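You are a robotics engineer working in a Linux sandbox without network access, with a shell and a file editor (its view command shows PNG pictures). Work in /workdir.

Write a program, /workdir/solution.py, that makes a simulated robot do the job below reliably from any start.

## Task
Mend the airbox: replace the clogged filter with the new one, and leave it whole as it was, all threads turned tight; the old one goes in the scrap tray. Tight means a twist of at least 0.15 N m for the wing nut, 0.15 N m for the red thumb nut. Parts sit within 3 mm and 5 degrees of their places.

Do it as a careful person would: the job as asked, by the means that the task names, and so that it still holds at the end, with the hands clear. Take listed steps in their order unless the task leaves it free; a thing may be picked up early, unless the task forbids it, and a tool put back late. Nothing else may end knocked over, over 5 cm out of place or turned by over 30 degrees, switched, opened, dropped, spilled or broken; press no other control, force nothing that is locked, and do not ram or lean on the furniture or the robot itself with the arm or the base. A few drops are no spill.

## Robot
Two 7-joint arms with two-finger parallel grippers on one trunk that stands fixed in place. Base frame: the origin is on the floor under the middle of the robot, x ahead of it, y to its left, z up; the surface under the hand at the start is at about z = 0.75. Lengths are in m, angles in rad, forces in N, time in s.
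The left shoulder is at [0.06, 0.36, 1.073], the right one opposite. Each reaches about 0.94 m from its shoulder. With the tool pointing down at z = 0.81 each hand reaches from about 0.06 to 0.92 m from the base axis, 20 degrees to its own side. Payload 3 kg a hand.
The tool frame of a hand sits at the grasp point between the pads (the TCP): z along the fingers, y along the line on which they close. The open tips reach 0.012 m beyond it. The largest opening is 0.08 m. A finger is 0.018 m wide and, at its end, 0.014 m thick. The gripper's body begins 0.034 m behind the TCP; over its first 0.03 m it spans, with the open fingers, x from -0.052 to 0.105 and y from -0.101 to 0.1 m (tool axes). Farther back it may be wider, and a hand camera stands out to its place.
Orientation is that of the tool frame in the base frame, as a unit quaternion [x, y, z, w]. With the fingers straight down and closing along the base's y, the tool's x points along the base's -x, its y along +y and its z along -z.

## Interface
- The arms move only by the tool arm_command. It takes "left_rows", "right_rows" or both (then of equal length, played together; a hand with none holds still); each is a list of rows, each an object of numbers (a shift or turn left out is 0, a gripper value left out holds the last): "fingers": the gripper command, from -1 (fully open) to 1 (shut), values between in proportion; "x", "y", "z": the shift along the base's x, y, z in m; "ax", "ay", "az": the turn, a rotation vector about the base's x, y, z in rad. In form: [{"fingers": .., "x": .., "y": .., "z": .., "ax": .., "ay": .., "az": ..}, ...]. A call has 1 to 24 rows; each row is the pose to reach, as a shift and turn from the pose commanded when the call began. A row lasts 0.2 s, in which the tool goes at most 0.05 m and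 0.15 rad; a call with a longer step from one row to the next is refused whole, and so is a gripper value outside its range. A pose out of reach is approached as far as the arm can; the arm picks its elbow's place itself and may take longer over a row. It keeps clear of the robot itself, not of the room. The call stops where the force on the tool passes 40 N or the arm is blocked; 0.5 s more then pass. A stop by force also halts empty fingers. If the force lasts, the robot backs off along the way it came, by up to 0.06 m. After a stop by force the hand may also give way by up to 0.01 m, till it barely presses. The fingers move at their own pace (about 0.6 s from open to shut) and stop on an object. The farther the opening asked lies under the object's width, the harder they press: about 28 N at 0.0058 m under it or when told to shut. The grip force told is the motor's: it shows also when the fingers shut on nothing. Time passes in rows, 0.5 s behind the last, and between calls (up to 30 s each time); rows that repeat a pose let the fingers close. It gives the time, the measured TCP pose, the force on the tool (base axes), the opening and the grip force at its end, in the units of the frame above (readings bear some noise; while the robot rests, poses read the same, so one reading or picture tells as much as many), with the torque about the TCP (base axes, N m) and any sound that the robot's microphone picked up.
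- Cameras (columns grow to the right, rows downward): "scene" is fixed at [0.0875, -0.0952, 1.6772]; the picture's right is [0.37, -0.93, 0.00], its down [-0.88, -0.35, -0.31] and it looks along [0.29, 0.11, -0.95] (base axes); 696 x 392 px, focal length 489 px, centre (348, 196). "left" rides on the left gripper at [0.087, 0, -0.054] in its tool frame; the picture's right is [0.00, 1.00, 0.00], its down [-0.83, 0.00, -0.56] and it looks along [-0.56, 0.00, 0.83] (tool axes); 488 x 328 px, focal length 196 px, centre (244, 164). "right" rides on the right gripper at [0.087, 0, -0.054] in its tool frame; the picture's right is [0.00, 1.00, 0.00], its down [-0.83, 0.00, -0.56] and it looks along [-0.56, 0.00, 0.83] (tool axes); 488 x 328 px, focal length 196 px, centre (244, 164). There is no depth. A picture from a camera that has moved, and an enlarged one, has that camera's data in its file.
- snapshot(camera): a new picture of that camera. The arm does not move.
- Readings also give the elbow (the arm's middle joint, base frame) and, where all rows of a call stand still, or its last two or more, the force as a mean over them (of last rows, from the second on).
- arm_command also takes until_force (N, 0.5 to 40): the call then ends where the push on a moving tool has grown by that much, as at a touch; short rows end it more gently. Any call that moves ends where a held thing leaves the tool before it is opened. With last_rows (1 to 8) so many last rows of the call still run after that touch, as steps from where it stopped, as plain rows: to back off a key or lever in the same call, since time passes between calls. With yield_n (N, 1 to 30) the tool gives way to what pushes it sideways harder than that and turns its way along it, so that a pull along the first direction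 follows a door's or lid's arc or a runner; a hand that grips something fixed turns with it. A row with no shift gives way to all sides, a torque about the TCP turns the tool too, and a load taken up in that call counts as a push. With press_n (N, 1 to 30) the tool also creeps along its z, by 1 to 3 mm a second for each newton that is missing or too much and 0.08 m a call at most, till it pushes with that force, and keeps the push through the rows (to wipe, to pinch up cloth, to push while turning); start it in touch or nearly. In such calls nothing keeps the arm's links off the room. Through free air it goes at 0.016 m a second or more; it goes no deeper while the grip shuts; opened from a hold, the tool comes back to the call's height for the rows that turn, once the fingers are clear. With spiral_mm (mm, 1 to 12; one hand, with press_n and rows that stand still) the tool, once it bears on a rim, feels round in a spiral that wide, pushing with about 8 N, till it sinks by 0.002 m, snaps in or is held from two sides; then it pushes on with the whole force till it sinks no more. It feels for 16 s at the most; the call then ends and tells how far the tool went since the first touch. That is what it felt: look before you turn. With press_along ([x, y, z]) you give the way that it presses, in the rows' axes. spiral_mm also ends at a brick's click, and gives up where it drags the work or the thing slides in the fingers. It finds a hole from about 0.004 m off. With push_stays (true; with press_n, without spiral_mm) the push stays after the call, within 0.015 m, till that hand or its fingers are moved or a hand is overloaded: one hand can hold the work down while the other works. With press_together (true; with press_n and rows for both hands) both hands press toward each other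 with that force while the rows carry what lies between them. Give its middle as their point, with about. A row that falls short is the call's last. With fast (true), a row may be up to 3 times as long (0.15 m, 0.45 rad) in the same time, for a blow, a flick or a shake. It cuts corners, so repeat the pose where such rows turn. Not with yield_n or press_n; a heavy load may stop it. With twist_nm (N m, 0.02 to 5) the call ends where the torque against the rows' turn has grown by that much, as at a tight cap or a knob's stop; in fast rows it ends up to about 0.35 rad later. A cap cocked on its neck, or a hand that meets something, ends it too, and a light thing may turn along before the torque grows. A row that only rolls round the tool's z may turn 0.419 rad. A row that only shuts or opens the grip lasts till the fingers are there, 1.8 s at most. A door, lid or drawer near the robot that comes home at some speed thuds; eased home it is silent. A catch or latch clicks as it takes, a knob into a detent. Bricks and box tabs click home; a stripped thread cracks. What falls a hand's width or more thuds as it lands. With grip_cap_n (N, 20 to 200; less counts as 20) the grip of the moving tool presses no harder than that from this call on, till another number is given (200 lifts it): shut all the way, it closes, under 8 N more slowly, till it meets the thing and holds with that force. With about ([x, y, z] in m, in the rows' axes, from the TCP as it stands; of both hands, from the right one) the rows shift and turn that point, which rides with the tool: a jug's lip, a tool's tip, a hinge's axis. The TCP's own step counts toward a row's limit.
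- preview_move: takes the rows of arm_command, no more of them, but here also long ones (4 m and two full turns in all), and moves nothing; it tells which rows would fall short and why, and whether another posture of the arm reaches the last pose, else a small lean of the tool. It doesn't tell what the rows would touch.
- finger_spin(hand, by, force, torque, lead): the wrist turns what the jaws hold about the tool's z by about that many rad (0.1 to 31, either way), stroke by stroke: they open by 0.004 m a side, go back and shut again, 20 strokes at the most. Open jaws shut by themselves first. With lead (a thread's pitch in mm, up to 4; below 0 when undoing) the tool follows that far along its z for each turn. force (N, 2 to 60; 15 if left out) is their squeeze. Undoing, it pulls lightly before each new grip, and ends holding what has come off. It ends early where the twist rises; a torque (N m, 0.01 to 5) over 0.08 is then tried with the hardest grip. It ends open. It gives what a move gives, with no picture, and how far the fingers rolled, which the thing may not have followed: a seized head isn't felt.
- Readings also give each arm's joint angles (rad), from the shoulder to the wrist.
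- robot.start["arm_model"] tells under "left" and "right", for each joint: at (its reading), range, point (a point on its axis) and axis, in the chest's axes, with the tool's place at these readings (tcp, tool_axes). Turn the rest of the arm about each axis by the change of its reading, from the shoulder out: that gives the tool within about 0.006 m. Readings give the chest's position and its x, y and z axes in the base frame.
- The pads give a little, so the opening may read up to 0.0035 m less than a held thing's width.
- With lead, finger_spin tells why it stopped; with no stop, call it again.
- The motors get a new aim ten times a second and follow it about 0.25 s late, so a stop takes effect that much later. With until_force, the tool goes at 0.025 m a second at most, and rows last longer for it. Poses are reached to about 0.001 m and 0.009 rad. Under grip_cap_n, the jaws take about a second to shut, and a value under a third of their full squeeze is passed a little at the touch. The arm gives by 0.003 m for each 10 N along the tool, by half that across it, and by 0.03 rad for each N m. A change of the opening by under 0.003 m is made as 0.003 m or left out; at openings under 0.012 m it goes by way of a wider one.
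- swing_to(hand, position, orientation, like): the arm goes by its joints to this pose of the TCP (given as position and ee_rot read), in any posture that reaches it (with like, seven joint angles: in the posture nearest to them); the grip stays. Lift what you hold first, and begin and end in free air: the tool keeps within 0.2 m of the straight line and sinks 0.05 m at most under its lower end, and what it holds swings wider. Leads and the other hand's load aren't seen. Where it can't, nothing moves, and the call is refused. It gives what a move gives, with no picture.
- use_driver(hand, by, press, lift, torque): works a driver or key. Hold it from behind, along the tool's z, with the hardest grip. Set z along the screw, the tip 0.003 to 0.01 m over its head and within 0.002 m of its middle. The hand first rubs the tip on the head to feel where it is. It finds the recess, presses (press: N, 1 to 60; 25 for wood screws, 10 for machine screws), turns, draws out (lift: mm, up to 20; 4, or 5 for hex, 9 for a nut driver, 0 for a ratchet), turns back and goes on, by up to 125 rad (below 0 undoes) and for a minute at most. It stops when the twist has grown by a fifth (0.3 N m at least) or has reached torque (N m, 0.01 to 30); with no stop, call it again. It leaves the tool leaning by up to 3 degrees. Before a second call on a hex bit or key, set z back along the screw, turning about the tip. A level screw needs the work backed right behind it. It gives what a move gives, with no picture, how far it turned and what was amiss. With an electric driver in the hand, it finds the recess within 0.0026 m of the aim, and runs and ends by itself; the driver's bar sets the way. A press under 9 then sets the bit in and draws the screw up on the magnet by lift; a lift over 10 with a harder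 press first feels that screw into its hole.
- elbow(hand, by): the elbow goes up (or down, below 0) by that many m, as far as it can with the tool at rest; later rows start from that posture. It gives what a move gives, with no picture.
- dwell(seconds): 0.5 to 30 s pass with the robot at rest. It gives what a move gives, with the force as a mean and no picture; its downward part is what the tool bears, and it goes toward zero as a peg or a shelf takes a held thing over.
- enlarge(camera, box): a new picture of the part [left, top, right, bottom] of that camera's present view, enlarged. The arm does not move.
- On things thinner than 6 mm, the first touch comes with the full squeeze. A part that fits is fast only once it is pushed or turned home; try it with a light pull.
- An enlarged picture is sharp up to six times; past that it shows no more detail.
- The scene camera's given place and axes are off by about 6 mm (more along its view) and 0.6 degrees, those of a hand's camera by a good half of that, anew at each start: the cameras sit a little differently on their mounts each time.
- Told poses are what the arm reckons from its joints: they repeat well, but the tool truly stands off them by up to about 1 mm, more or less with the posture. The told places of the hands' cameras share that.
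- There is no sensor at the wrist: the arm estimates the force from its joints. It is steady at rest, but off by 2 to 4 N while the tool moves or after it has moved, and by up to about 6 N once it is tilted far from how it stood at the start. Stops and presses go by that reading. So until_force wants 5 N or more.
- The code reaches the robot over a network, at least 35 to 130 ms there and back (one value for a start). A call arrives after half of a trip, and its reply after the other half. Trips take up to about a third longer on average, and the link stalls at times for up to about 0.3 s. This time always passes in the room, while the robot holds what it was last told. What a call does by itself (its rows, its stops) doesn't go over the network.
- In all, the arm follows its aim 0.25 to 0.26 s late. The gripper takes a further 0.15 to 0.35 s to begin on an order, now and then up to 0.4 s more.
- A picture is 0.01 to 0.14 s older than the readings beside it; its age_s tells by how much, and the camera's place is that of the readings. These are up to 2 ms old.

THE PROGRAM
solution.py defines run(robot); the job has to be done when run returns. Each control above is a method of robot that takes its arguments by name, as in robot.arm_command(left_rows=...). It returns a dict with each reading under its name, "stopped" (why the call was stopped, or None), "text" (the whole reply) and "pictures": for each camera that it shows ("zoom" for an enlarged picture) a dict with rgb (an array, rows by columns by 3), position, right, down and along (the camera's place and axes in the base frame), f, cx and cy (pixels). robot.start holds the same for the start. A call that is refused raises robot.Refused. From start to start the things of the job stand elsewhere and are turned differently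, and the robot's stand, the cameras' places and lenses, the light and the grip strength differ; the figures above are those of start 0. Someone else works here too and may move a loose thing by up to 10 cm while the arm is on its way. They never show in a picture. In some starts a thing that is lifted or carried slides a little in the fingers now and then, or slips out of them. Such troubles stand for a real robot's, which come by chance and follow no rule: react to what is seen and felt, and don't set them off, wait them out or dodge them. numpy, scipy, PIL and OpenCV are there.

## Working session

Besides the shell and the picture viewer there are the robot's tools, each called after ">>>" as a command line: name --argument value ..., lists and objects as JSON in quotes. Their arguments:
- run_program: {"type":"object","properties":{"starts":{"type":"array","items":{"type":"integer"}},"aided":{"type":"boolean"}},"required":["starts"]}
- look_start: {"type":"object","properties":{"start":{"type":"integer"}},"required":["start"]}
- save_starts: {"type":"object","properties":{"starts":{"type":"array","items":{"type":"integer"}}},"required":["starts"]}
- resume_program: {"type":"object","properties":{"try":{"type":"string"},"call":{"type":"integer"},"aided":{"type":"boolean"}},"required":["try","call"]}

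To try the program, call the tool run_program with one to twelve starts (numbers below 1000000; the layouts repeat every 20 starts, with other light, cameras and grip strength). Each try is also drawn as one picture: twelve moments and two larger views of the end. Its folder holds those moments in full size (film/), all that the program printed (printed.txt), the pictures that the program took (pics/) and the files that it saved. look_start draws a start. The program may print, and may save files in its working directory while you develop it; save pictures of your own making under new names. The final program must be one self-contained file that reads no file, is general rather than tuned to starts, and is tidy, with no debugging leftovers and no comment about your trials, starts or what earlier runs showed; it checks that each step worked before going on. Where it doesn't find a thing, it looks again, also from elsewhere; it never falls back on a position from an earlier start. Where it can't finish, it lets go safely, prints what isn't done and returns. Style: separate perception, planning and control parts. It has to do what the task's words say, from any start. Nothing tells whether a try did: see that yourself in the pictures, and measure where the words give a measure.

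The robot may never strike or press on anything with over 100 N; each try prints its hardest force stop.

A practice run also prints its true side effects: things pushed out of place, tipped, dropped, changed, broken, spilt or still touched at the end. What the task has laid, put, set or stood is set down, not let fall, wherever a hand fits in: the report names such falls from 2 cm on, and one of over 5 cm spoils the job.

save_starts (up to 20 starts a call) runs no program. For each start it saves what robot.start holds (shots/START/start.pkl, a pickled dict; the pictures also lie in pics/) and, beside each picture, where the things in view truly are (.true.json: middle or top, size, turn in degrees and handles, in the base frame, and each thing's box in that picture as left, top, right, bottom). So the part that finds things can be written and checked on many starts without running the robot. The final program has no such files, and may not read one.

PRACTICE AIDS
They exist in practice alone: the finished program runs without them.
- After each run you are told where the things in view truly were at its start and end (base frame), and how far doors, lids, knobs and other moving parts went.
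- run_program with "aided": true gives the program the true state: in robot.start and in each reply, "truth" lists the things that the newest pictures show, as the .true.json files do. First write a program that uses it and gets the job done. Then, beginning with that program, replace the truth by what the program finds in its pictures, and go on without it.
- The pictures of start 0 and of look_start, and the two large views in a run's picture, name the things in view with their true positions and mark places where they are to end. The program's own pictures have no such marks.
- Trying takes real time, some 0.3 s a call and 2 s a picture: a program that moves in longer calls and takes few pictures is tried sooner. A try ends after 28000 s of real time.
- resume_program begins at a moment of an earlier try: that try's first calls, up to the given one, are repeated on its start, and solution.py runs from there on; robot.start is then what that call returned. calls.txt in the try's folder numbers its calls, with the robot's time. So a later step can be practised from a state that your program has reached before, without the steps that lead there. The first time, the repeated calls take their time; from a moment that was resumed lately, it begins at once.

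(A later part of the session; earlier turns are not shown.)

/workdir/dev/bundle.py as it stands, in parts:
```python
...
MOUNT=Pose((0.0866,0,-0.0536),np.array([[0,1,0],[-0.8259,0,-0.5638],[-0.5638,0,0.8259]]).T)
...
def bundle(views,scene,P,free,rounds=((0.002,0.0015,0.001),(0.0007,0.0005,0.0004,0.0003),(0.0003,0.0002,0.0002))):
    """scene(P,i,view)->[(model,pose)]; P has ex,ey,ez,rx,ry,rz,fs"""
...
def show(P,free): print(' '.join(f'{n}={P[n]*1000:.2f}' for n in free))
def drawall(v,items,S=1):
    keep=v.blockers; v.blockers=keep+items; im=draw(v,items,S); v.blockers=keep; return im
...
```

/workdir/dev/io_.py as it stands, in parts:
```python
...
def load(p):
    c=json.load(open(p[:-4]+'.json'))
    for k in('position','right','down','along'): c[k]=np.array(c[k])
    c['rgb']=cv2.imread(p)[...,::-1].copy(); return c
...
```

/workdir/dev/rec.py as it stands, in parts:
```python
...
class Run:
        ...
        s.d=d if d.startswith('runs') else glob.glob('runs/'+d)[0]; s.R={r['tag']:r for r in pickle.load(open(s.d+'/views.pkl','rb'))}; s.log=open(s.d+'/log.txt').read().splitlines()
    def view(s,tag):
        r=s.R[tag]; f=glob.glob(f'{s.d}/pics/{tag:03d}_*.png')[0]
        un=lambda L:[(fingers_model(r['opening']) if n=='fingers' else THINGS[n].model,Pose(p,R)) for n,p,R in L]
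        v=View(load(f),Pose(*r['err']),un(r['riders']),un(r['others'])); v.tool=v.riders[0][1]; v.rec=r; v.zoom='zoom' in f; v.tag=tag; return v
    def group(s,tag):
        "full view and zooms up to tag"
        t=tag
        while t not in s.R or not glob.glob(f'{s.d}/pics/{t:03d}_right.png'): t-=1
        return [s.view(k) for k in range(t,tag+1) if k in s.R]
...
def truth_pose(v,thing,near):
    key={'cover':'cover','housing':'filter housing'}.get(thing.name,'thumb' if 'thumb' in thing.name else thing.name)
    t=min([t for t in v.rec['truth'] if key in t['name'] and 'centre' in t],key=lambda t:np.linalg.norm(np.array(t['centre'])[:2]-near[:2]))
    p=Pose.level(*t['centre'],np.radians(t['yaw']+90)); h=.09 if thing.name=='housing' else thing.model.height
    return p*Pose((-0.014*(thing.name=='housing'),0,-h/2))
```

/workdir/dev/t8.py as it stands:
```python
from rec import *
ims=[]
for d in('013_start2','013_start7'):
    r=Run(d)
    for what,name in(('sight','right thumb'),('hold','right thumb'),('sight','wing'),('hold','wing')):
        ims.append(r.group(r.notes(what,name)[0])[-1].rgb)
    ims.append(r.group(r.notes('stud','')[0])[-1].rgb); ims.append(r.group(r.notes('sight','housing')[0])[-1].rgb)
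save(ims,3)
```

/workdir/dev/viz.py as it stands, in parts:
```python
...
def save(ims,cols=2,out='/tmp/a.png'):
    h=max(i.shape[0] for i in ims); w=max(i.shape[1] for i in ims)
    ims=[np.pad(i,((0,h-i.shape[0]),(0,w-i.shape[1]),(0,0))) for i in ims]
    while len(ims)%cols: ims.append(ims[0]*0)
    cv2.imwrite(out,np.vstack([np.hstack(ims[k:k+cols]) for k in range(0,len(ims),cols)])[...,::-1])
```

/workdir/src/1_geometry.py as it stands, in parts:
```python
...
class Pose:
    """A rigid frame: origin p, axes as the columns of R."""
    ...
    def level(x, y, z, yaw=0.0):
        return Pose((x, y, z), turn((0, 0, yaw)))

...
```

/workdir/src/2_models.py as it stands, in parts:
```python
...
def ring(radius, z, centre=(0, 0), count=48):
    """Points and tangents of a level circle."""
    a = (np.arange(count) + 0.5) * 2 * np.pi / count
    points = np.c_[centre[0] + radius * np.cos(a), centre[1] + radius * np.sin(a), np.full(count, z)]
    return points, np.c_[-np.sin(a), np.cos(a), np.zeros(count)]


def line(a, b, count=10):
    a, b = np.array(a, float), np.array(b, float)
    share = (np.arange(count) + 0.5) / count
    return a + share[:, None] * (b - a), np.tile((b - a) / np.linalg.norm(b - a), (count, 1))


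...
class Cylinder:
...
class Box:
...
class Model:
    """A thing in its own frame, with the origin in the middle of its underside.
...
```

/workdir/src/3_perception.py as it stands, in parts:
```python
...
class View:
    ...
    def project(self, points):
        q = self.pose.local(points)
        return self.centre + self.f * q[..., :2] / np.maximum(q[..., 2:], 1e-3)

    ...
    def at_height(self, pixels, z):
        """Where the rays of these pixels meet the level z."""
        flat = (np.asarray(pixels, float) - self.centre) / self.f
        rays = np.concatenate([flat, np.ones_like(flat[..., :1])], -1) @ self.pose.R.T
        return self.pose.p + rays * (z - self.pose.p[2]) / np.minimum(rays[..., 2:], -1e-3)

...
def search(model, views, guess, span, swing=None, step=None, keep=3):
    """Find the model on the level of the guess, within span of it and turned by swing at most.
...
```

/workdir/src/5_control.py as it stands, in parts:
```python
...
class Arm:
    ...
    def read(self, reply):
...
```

View /tmp/a.png

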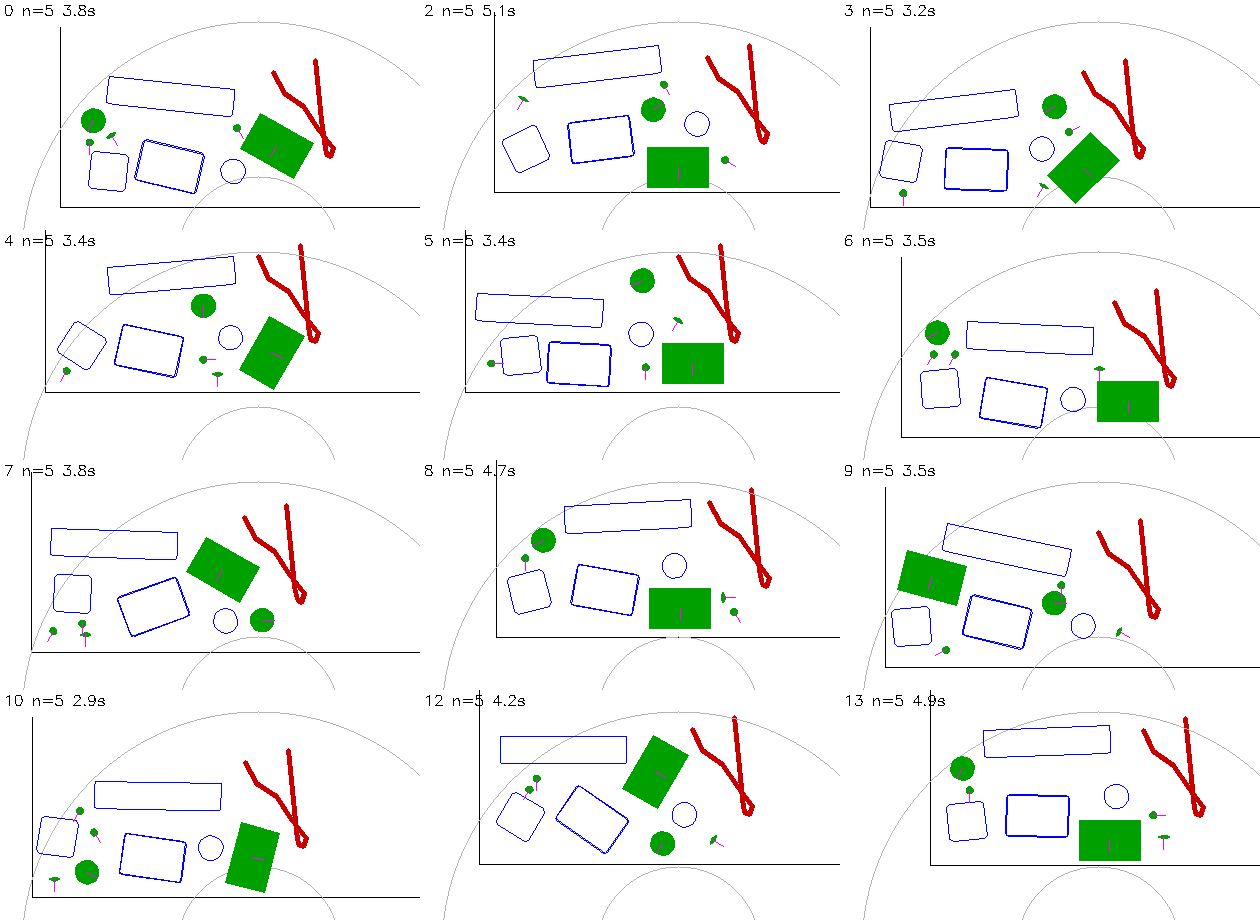

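```bash
cd /workdir; ls runs/013_start2/pics/*.png | xargs -n1 basename | tr '\n' ' ' | cut -c1-900; echo; ls runs/013_start2/pics/*.png | wc -l; python3 -c "
import pickle; print([r['tag'] for r in pickle.load(open('runs/013_start2/views.pkl','rb'))])"; du -sh runs/013_start2; df -h /workdir | tail -1
```

```text
000_left.png 000_right.png 000_scene.png 006_right.png 008_right.png 011_right.png 012_zoom.png 014_right.png 015_zoom.png 018_right.png 019_zoom.png 023_right.png 024_zoom.png 027_right.png 028_zoom.png 031_right.png 032_zoom.png 037_right.png 038_zoom.png 072_right.png 073_zoom.png 081_right.png 082_zoom.png 111_right.png 112_zoom.png 121_right.png 122_zoom.png 131_right.png 132_zoom.png 141_right.png 142_zoom.png 172_right.png 173_zoom.png 180_right.png 181_zoom.png 190_right.png 191_zoom.png 200_right.png 201_zoom.png 210_right.png 213_right.png 214_zoom.png 223_right.png 224_zoom.png 232_right.png 233_zoom.png 234_zoom.png 235_zoom.png 249_right.png 250_zoom.png 259_right.png 260_zoom.png 261_zoom.png 262_zoom.png 273_right.png 274_zoom.png 283_right.png 284_zoom.png 285_zoom.png 286_zoom.png 296_right.png 298_right.png 301_right.png 303_right.png 305_right.png 307_right.png 309_rig

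102
[5, 7, 9, 10, 12, 13, 16, 17, 20, 21, 24, 25, 27, 28, 32, 33, 54, 55, 62, 63, 85, 86, 94, 95, 103, 104, 112, 113, 137, 138, 145, 146, 154, 155, 164, 165, 173, 176, 177, 185, 186, 194, 195, 196, 197, 210, 211, 219, 220, 221, 222, 233, 234, 242, 243, 244, 245, 290, 291, 299, 300, 301, 302, 314, 315, 323, 324, 325, 326, 334, 335, 336, 337, 345, 346, 347, 348, 356, 357, 358, 359, 367, 368, 369, 370]
23M	runs/013_start2
/dev/vda        252G  1.7G   80G   3% /
```

```bash
cd /workdir; python3 - <<'E'
s=open('dev/rec.py').read()
s=s.replace("    def view(s,tag):\n        r=s.R[tag]; f=glob.glob(f'{s.d}/pics/{tag:03d}_*.png')[0]","""        fs=sorted([f for f in glob.glob(s.d+'/pics/*.png') if '/000_' not in f],key=lambda f:int(f.split('/')[-1].split('_')[0])); s.F={}; k=0
        for t,r in sorted(s.R.items()):
            p=(Pose(*r['riders'][0][1:])*MOUNT).p
            while np.linalg.norm(np.array(json.load(open(fs[k][:-4]+'.json'))['position'])-p)>0.003: k+=1
            s.F[t]=fs[k]; k+=1
    def view(s,tag):
        r=s.R[tag]; f=s.F[tag]""")
s=s.replace("not glob.glob(f'{s.d}/pics/{t:03d}_right.png')","'zoom' in s.F[t]")
open('dev/rec.py','w').write(s)
E
python3 dev/t8.py
```

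```text
(no output)
```

View /tmp/a.png

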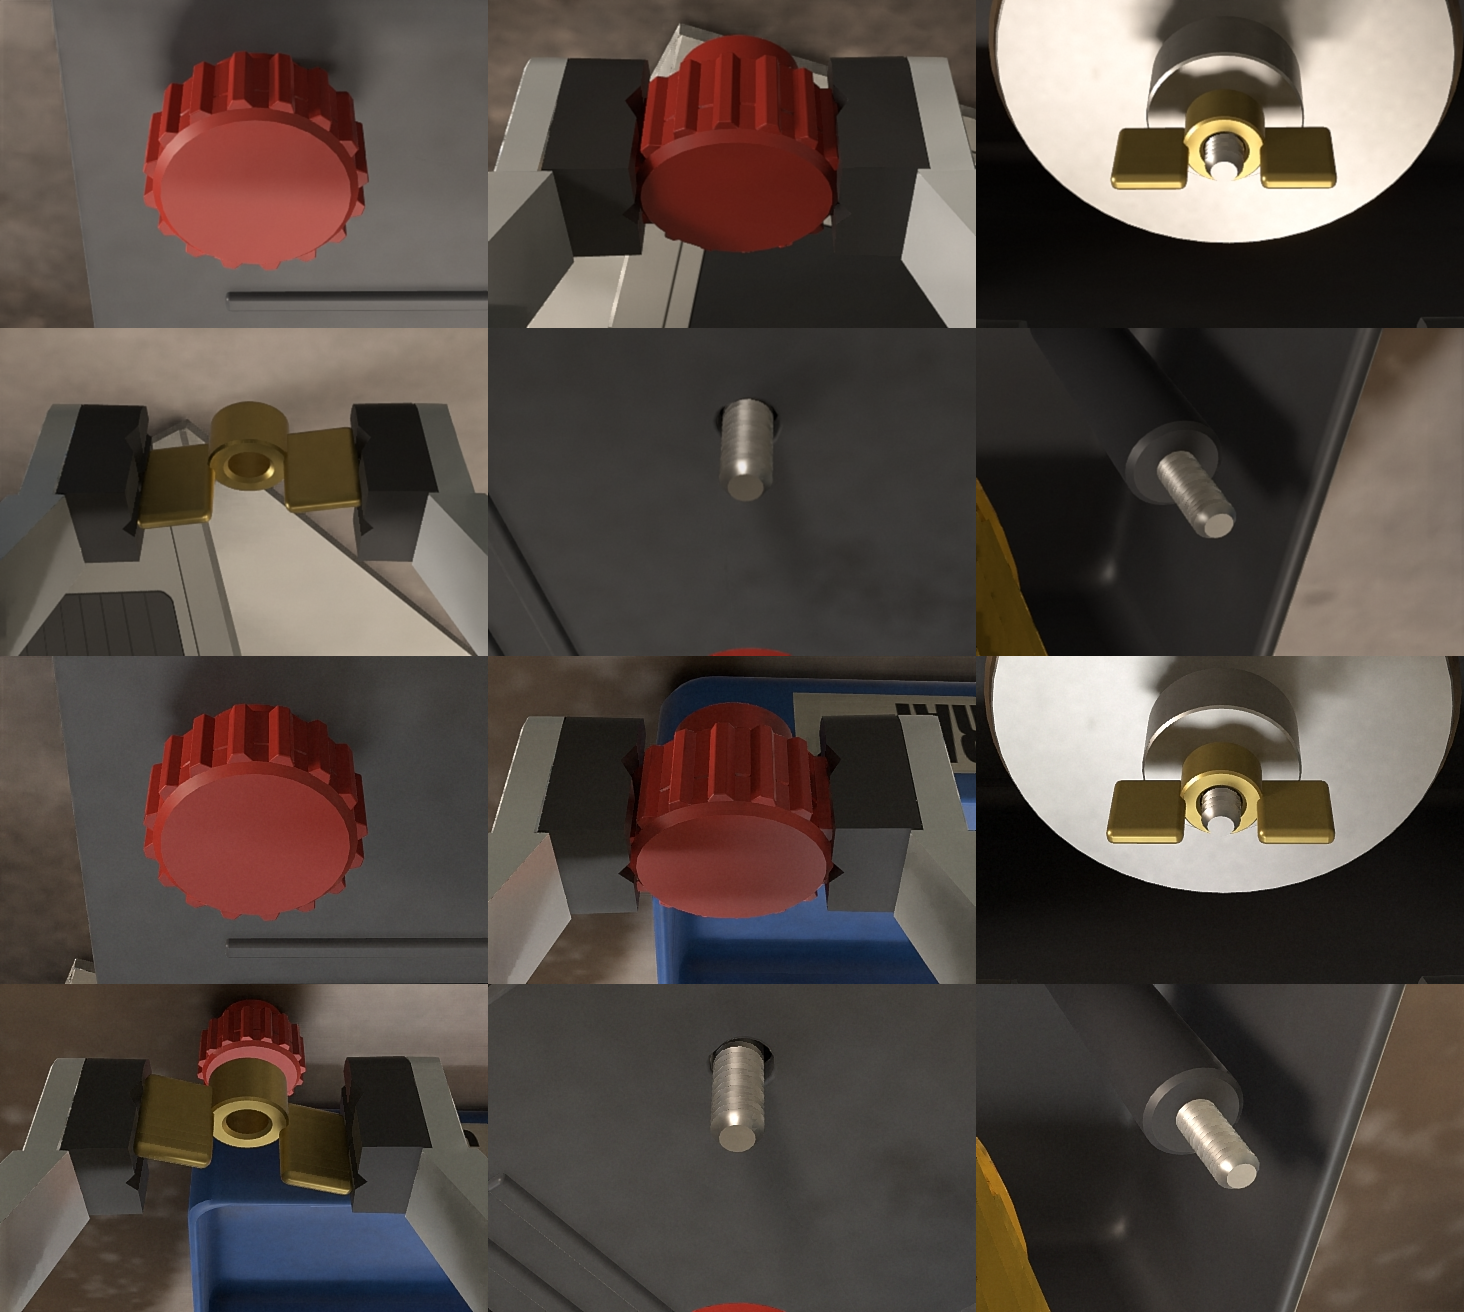

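```bash
cd /workdir; cat > dev/t9.py <<'E'
from rec import *
def boxedges(lo,hi,n=8):
    E=[]
    for ax in range(3):
        o=[k for k in range(3) if k!=ax]
        for a,b in product((0,1),(0,1)):
            p=np.zeros(3); q=np.zeros(3); p[ax]=lo[ax]; q[ax]=hi[ax]
            for k,s in zip(o,(a,b)): p[k]=q[k]=(lo,hi)[s][k]
            E.append(line(p,q,n if ax else 2))
    return E
def thumb(P):
    return Model([Cylinder(.0122,.005,.0165),Cylinder(P['r1'],.005,.018),Cylinder(P['r2'],.005,.017),Cylinder(P['rn'],0,.006,flanks=3)],[ring(P['r1'],.018),ring(P['r2'],P['z2']),ring(P['rn'],0)])
def wing(P):
    so=[Cylinder(P['rh'],0,P['zh'],bore=P['rb'],flanks=5)]; E=[ring(P['rh'],P['zh'],count=24),ring(P['rb'],P['zb'],count=24),ring(P['rh'],P['z00'],count=24)]
    for s in(-1,1):
        lo,hi=(-P['hx'],s*P['y0'],P['z0']),(P['hx'],s*P['y1'],P['z1']); so.append(Box(lo,hi)); E+=boxedges(lo,hi)
    return Model(so,E)
def plate(P):
    return Model([Cylinder(P['R'],0,P['t']),Cylinder(P['rb'],.003,P['zc'],flanks=5),Cylinder(P['rt'],.003,.015)],[ring(P['R'],P['t'],count=72),ring(P['rb'],P['t']),ring(P['rt'],.015),ring(P['rb'],P['zc']),ring(P['rh'],.015,count=16)])
def filt(P):
    return Model([Cylinder(P['R'],0,.058,bore=P['rb'])],[ring(P['R'],.058),ring(P['rb'],.058),ring(P['R'],P['zc']),ring(P['R0'],0)])
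def fit(builder,D,names,runs=('013_start2','013_start7'),yawfree=False,what=('sight','hold'),skip=()):
    V=[];P=dict(D,ex=0,ey=0,ez=0,rx=0,ry=0,rz=0);free=[k for k in D if k not in skip]
    for d in runs:
        r=Run(d)
        for l in r.log:
            if l.split(' ')[0] in what and any(n in l for n in names):
                v=r.group(int(l.split()[1][1:]))[-1]; th=[t for n,t in THINGS.items() if n in l][0]
                at=np.array(eval(re.search(r'at(\[.*?\])',l).group(1))); tp=truth_pose(v,th,at)
                held=l.startswith('hold')
                if len(V)>=14 or (held and np.linalg.norm(tp.p-at)>0.004 and len(V)>9): continue
                z=v.tool.p[2]-th.grip_z if held else at[2]
                i=len(V); v.told=v.pose; v.blockers=v.blockers[:1]; V.append(v); v.held=held
                xy=v.at_height(v.project(at+(0,0,th.model.height*.7)),z+th.model.height*.7)[:2]
                P.update({f'x{i}_':xy[0],f'y{i}_':xy[1],f'z{i}_':z,f'a{i}_':tp.yaw}); free+=[f'x{i}_',f'y{i}_']+[f'a{i}_']*yawfree
    sc=lambda P,i,v:[(builder(P),Pose.level(*[P[f'{k}{i}_'] for k in 'xyza']))]
    P=bundle(V,sc,P,[f for f in free if f.endswith('_')],((.001,.0007),))
    P=bundle(V,sc,P,free,((.0007,.0005,.0004),(.0003,.0002,.0002))); show(P,[k for k in D])
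    return [drawall(v,sc(P,i,v)) for i,v in enumerate(V)]
if __name__=='__main__':
    a=fit(thumb,dict(r1=.0106,r2=.0115,z2=.017,rn=.0075),['thumb'])
    b=fit(wing,dict(rh=.006,zh=.0075,rb=.0035,zb=.0075,z00=0,hx=.0016,y0=.0055,y1=.0168,z0=.0045,z1=.016),['wing'],yawfree=True)
    c=fit(plate,dict(R=.04,t=.003,rb=.013,rt=.0122,zc=.0142,rh=.0037),['plate'])
    d=fit(filt,dict(R=.041,rb=.0245,zc=.054,R0=.041),['filter'])
    save(a[:2]+a[4:5]+b[:2]+b[5:6]+c[:3]+d[:3],3)
E
time python3 dev/t9.py
```

```text
r1=11.09 r2=12.03 z2=16.92 rn=8.20
rh=6.45 zh=9.25 rb=3.29 zb=9.04 z00=2.15 hx=1.26 y0=5.56 y1=16.53 z0=5.20 z1=17.02
R=40.20 t=2.60 rb=13.08 rt=12.63 zc=14.56 rh=4.06
R=41.10 rb=24.99 zc=54.55 R0=41.13
real	0m4.908s
user	0m6.475s
sys	0m0.068s
```

View /tmp/a.png

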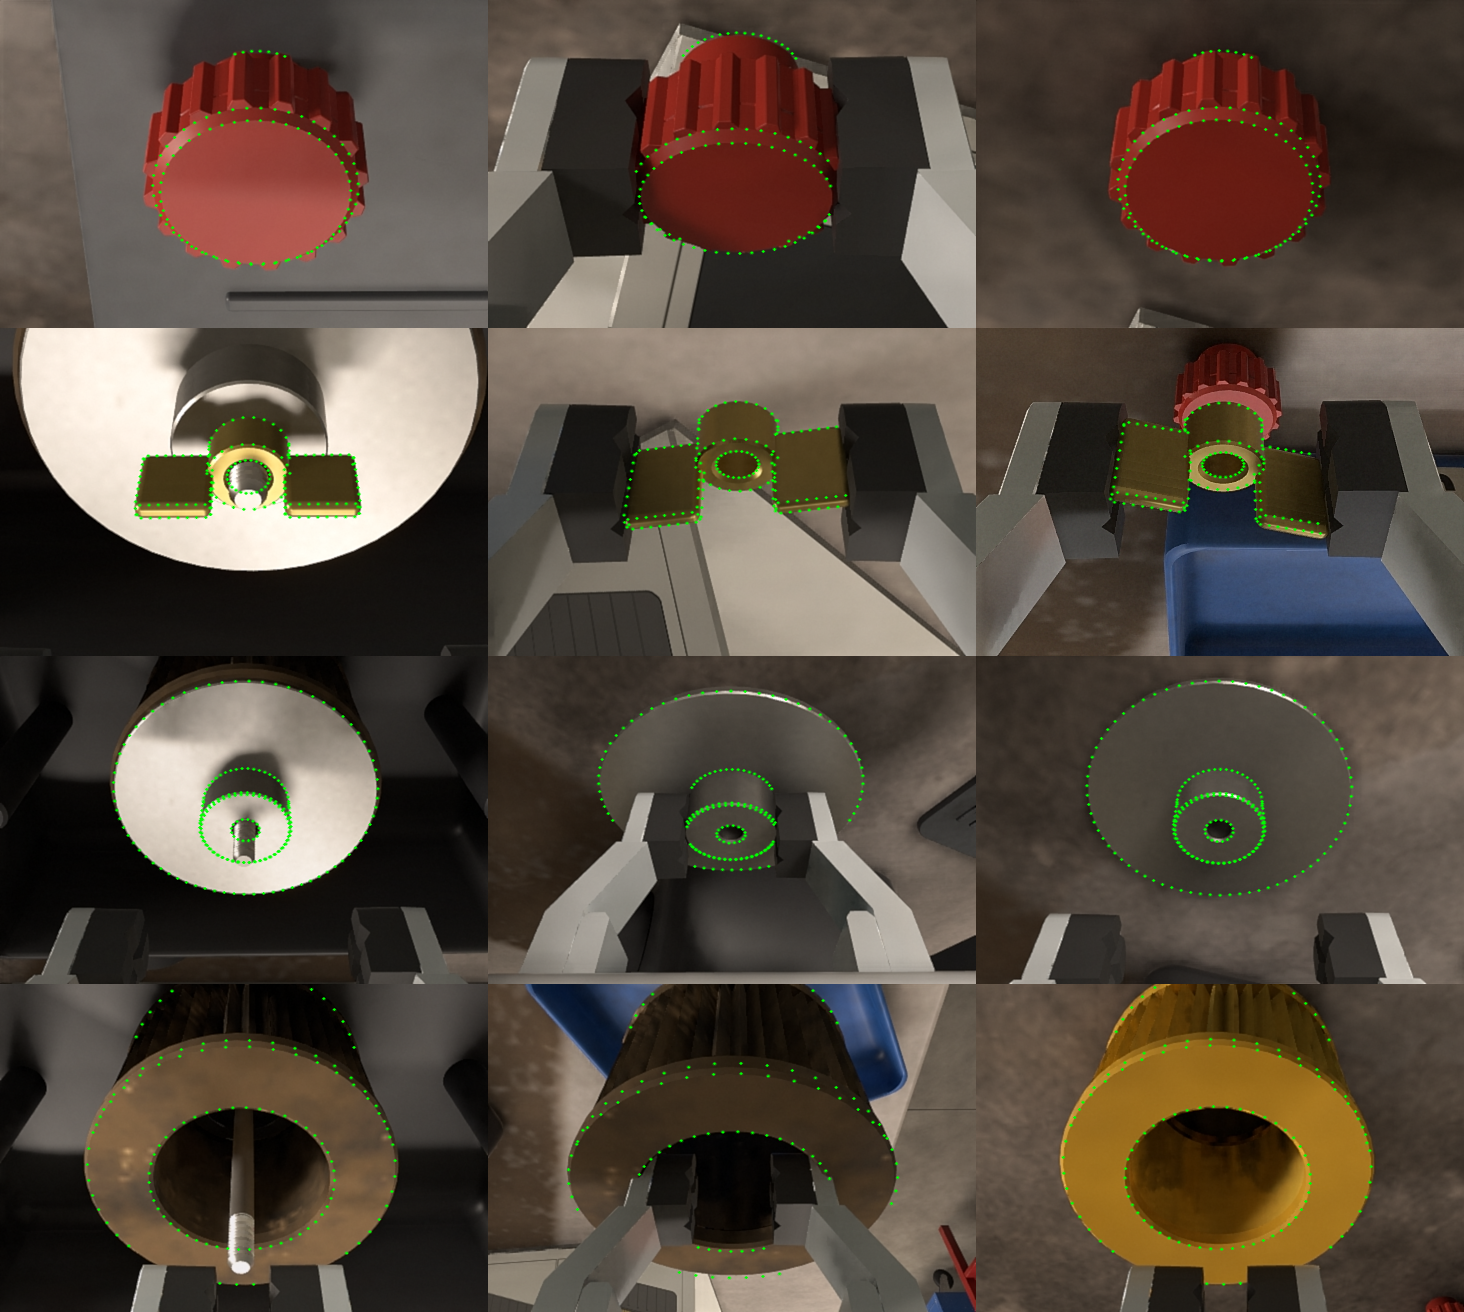

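```bash
cd /workdir && ls . src dev runs && wc -l src/*.py && cat src/1_geometry.py src/2_models.py
```

```text
.:
dev
pics
runs
shots
solution.py
src
start0

dev:
build.sh
bundle.py
e.py
io_.py
lib.py
models0.py
mont.py
ortho.py
percept.py
rec.py
spy.py
t1.py
t2.py
t3.py
t4.py
t5.py
t6.py
t7.py
t8.py
t9.py
viz.py

runs:
002_start0
003_start13
004_start13
005_start13
006_start13
007_start13
008_start13
009_start0
009_start10
009_start12
009_start13
010_start10
011_start0
011_start1
011_start2
011_start3
011_start4
011_start5
011_start6
011_start7
011_start8
011_start9
012_start0
012_start2
012_start4
012_start7
013_start0
013_start2
013_start4
013_start7

src:
1_geometry.py
2_models.py
3_perception.py
4_planning.py
5_control.py
6_job.py
   71 src/1_geometry.py
  208 src/2_models.py
  321 src/3_perception.py
  163 src/4_planning.py
  113 src/5_control.py
  389 src/6_job.py
 1265 total
from itertools import product

import cv2
import numpy as np
from scipy.spatial import cKDTree
from scipy.spatial.transform import Rotation

# ----------------------------------------------------------------------------
# Geometry
# ----------------------------------------------------------------------------


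def turn(vector):
    """Rotation matrix of a rotation vector."""
    return cv2.Rodrigues(np.asarray(vector, float))[0]


def turn_vector(matrix):
    return Rotation.from_matrix(matrix).as_rotvec()


def wrap(angle, period=2 * np.pi):
    return (angle + period / 2) % period - period / 2


class Pose:
    """A rigid frame: origin p, axes as the columns of R."""

    def __init__(self, p=(0, 0, 0), R=None):
        self.p = np.array(p, float)
        self.R = np.eye(3) if R is None else np.array(R, float)

    @staticmethod
    def level(x, y, z, yaw=0.0):
        return Pose((x, y, z), turn((0, 0, yaw)))

    def __mul__(self, other):
        return Pose(self.p + self.R @ other.p, self.R @ other.R)

    def inverse(self):
        return Pose(-self.R.T @ self.p, self.R.T)

    def apply(self, points):
        return np.asarray(points, float) @ self.R.T + self.p

    def local(self, points):
        return (np.asarray(points, float) - self.p) @ self.R

    def moved(self, shift=(0, 0, 0), spin=(0, 0, 0)):
        """Shifted along, and turned in place about, the outer axes."""
        return Pose(self.p + shift, turn(spin) @ self.R)

    @property
    def yaw(self):
        """Heading of the y axis, 0 along the outer y."""
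        return float(np.arctan2(-self.R[0, 1], self.R[1, 1]))

    @property
    def tilt(self):
        return float(np.arccos(np.clip(self.R[2, 2], -1, 1)))


DOWN = np.diag([-1.0, 1.0, -1.0])
UP = np.array([0.0, 0.0, 1.0])


def hand_pose(position, yaw, lean=(0, 0, 0)):
    """Fingers down, rolled to the yaw, then leaned by a rotation vector in the base axes."""
    return Pose(position, turn(lean) @ turn((0, 0, yaw)) @ DOWN)


# ----------------------------------------------------------------------------
# Part models: solids, and the edges that they show in a picture
# ----------------------------------------------------------------------------


def ring(radius, z, centre=(0, 0), count=48):
    """Points and tangents of a level circle."""
    a = (np.arange(count) + 0.5) * 2 * np.pi / count
    points = np.c_[centre[0] + radius * np.cos(a), centre[1] + radius * np.sin(a), np.full(count, z)]
    return points, np.c_[-np.sin(a), np.cos(a), np.zeros(count)]


def line(a, b, count=10):
    a, b = np.array(a, float), np.array(b, float)
    share = (np.arange(count) + 0.5) / count
    return a + share[:, None] * (b - a), np.tile((b - a) / np.linalg.norm(b - a), (count, 1))


def joined(edges):
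    return np.vstack([e[0] for e in edges]), np.vstack([e[1] for e in edges])


def outline(half_x, half_y, corner, z, count=30):
    """Points and tangents of a level rectangle with round corners."""
    x, y = half_x - corner, half_y - corner
    edges = [line((s * half_x, -y, z), (s * half_x, y, z), count) for s in (-1, 1)]
    edges += [line((-x, s * half_y, z), (x, s * half_y, z), count) for s in (-1, 1)]
    points, tangents = ring(corner, z, count=16)
    points[:, :2] += np.sign(points[:, :2]) * (x, y)
    return joined(edges + [(points, tangents)])


def corner_distance(beyond):
    """Distance from a solid, given how far a point lies beyond each of its faces."""
    return np.linalg.norm(np.maximum(beyond, 0), axis=-1) + np.minimum(beyond.max(-1), 0)


class Cylinder:
    def __init__(self, radius, low, high, centre=(0, 0), bore=0.0, flanks=0):
        self.radius, self.low, self.high, self.bore = radius, low, high, bore
        self.centre, self.flank_count = np.array(centre, float), flanks
        self.hull = np.vstack([ring(radius, z, centre, 16)[0] for z in (low, high)])

    def contains(self, q, grow):
        r = np.hypot(q[..., 0] - self.centre[0], q[..., 1] - self.centre[1])
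        inside = (r < self.radius + grow) & (q[..., 2] > self.low - grow) & (q[..., 2] < self.high + grow)
        return inside & (r >= self.bore - grow) if self.bore else inside

    def distance(self, q):
        out = np.hypot(q[..., 0] - self.centre[0], q[..., 1] - self.centre[1]) - self.radius
        return corner_distance(np.stack([out, q[..., 2] - self.high], -1))

    def flanks(self, eye):
        """The two straight lines of the outline as seen from the eye."""
        d = eye[:2] - self.centre
        if not self.flank_count or np.hypot(*d) < 1.5 * self.radius:
            return []
        spread = np.arccos(self.radius / np.hypot(*d))
        feet = [self.centre + self.radius * np.array([np.cos(a), np.sin(a)])
                for a in np.arctan2(d[1], d[0]) + np.array([-spread, spread])]
        return [line((*f, self.low), (*f, self.high), self.flank_count) for f in feet]


class Box:
    def __init__(self, low, high):
        self.low, self.high = np.minimum(low, high), np.maximum(low, high)
        self.hull = np.array(list(product(*zip(self.low, self.high))))

    def contains(self, q, grow):
        return ((q > self.low - grow) & (q < self.high + grow)).all(-1)

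    def distance(self, q):
        return corner_distance(np.maximum(self.low - q, q - self.high))

    def flanks(self, eye):
        return []


class Model:
    """A thing in its own frame, with the origin in the middle of its underside.

    symmetry is the least turn that leaves it alike (None if it is round);
    tint names its colour, which shows at the paint points.
    """

    def __init__(self, solids, edges, symmetry=None, tint=None, paint=None):
        self.solids, self.edges = solids, joined(edges)
        self.symmetry, self.tint, self.paint = symmetry, tint, paint
        self.hull = np.vstack([solid.hull for solid in solids] or [self.edges[0]])
        self.height = self.hull[:, 2].max()
        self.radius = np.hypot(self.hull[:, 0], self.hull[:, 1]).max()

    def hides(self, pose, points, eye, grow):
        """Which of the points this thing, at that pose, hides from the eye."""
        points, eye = pose.local(points), pose.local(eye)
        way = eye - points
        length = np.linalg.norm(way, axis=1, keepdims=True)
        steps = np.r_[np.arange(0.0008, 0.02, 0.0008), np.arange(0.02, 0.2, 0.0025)]
        q = points[:, None] + (way / length)[:, None] * np.minimum(steps, length)[..., None]
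        hidden = np.zeros(len(points), bool)
        for solid in self.solids:
            hidden |= solid.contains(q, grow).any(1)
        return hidden

    def near_sight(self, pose, point, radius, eye):
        """Could this thing, at that pose, hide any of the ball round the point?"""
        way = eye - point
        share = np.clip((pose.p - point) @ way / (way @ way), 0, 1)
        return np.linalg.norm(point + share * way - pose.p) < radius + np.linalg.norm(self.hull, axis=1).max()

    def facing_edges(self, pose, eye):
        """The edge points and tangents (own frame) that the thing does not hide itself."""
        flanks = [f for solid in self.solids for f in solid.flanks(pose.local(eye))]
        points, tangents = joined([self.edges] + flanks)
        keep = ~self.hides(pose, pose.apply(points), eye, -0.0003)
        return points[keep], tangents[keep]

    def seen_edges(self, pose, view):
        """Those of the facing edges that the view shows."""
        points, tangents = self.facing_edges(pose, view.pose.p)
        keep = view.shows(pose.apply(points))
        for other, where in view.blockers:
            if other is not self and keep.any() and other.near_sight(where, pose.p, self.radius + self.height, view.pose.p):
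                keep[keep] = ~other.hides(where, pose.apply(points[keep]), view.pose.p, 0.0004)
        return points[keep], tangents[keep]


def fingers_model(opening):
    """Both fingers in the tool frame, as blocks that step outward toward the hand."""
    blocks = [(0.0, 0.015, -0.007, 0.0125), (0.003, 0.021, -0.013, -0.002),
              (0.006, 0.027, -0.022, -0.008), (0.003, 0.029, -0.045, -0.02)]
    solids = [Box((-0.0095, side * (opening / 2 + inner), back), (0.0095, side * (opening / 2 + outer), front))
              for side in (-1, 1) for inner, outer, back, front in blocks]
    return Model(solids, [ring(0.001, 0)])


BENCH = 0.75
RIM = 0.07
STUD_TOP = 0.09
STUD_Y = 0.08


def walls(half_x, half_y, thickness, height):
    return [Box((s * half_x, -half_y + 0.01, 0), (s * (half_x - thickness), half_y - 0.01, height)) for s in (-1, 1)] + \
           [Box((-half_x + 0.01, s * half_y, 0), (half_x - 0.01, s * (half_y - thickness), height)) for s in (-1, 1)]


def cover_model():
    solids = [Box((-0.067, -0.102, 0), (0.067, 0.102, 0.004)), Cylinder(0.027, 0.004, 0.03, flanks=8),
              Cylinder(0.025, 0.004, 0.032)]
    edges = [outline(0.07, 0.1048, 0.013, 0.004), ring(0.027, 0.004), ring(0.027, 0.03), ring(0.025, 0.032)]
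    return Model(solids, edges, symmetry=np.pi)


def housing_model():
    studs = [Cylinder(0.003, RIM, STUD_TOP - 0.001, (0, y), flanks=8) for y in (-STUD_Y, STUD_Y)]
    edges = [outline(0.07, 0.105, 0.013, RIM), outline(0.066, 0.101, 0.009, RIM)]
    return Model(walls(0.07, 0.105, 0.004, RIM) + studs, edges, symmetry=np.pi)


def stud_model():
    return Model([Cylinder(0.003, -0.012, -0.001, flanks=14)], [ring(0.002, 0, count=16)])


def thumb_nut_model():
    solids = [Cylinder(0.0118, 0.006, 0.016, flanks=8), Cylinder(0.011, 0.006, 0.018), Cylinder(0.007, 0, 0.006)]
    paint = np.vstack([ring(0.008, z, count=8)[0] for z in (0.009, 0.017)])
    return Model(solids, [ring(0.011, 0.018)], tint="red", paint=paint)


def wing_nut_model():
    solids = [Cylinder(0.0065, 0, 0.008, bore=0.0035, flanks=5)]
    edges = [ring(0.0065, 0.008, count=24), ring(0.0035, 0.008, count=24), ring(0.0065, 0, count=24)]
    for side in (-1, 1):
        solids.append(Box((-0.0016, side * 0.0055, 0.002), (0.0016, side * 0.017, 0.016)))
        for x in (-0.0016, 0.0016):
            edges += [line((x, side * 0.0065, z), (x, side * 0.016, z), 8) for z in (0.002, 0.016)]
        edges += [line((0, side * y, 0.003), (0, side * y, 0.016), 8) for y in (0.0055, 0.017)]
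    paint = np.array([(0, side * y, z) for side in (-1, 1) for y in (0.008, 0.014) for z in (0.006, 0.012)])
    return Model(solids, edges, symmetry=np.pi, tint="brass", paint=paint)


def plate_model():
    solids = [Cylinder(0.04, 0, 0.003), Cylinder(0.013, 0.003, 0.015, flanks=5)]
    edges = [ring(0.04, 0.003, count=72), ring(0.013, 0.003, count=32), ring(0.013, 0.015, count=32),
             ring(0.0035, 0.015, count=16)]
    return Model(solids, edges)


def filter_model(tint=None):
    edges = [ring(0.041, 0.058), ring(0.0245, 0.058), ring(0.041, 0)]
    return Model([Cylinder(0.041, 0, 0.058, bore=0.0245, flanks=8)], edges,
                 tint=tint, paint=ring(0.033, 0.058, count=16)[0])


def tray_model():
    paint = np.array([(x, y, 0.02) for x in np.linspace(-0.05, 0.05, 4) for y in np.linspace(-0.05, 0.05, 4)])
    return Model(walls(0.0625, 0.0625, 0.003, 0.03), [outline(0.0625, 0.0625, 0.008, 0.03, 16)],
                 symmetry=np.pi / 2, tint="blue", paint=paint)


def leaflet_model():
    foot, top, side = np.array([-0.094, 0, 0]), np.array([0.092, 0, 0.265]), np.array([0, 0.21, 0])
    edges = [line(foot - side, foot + side, 40)]
    edges += [line(foot + s * side, (foot + top) / 2 + s * side, 20) for s in (-1, 1)]
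    return Model([], edges, symmetry=2 * np.pi)
```

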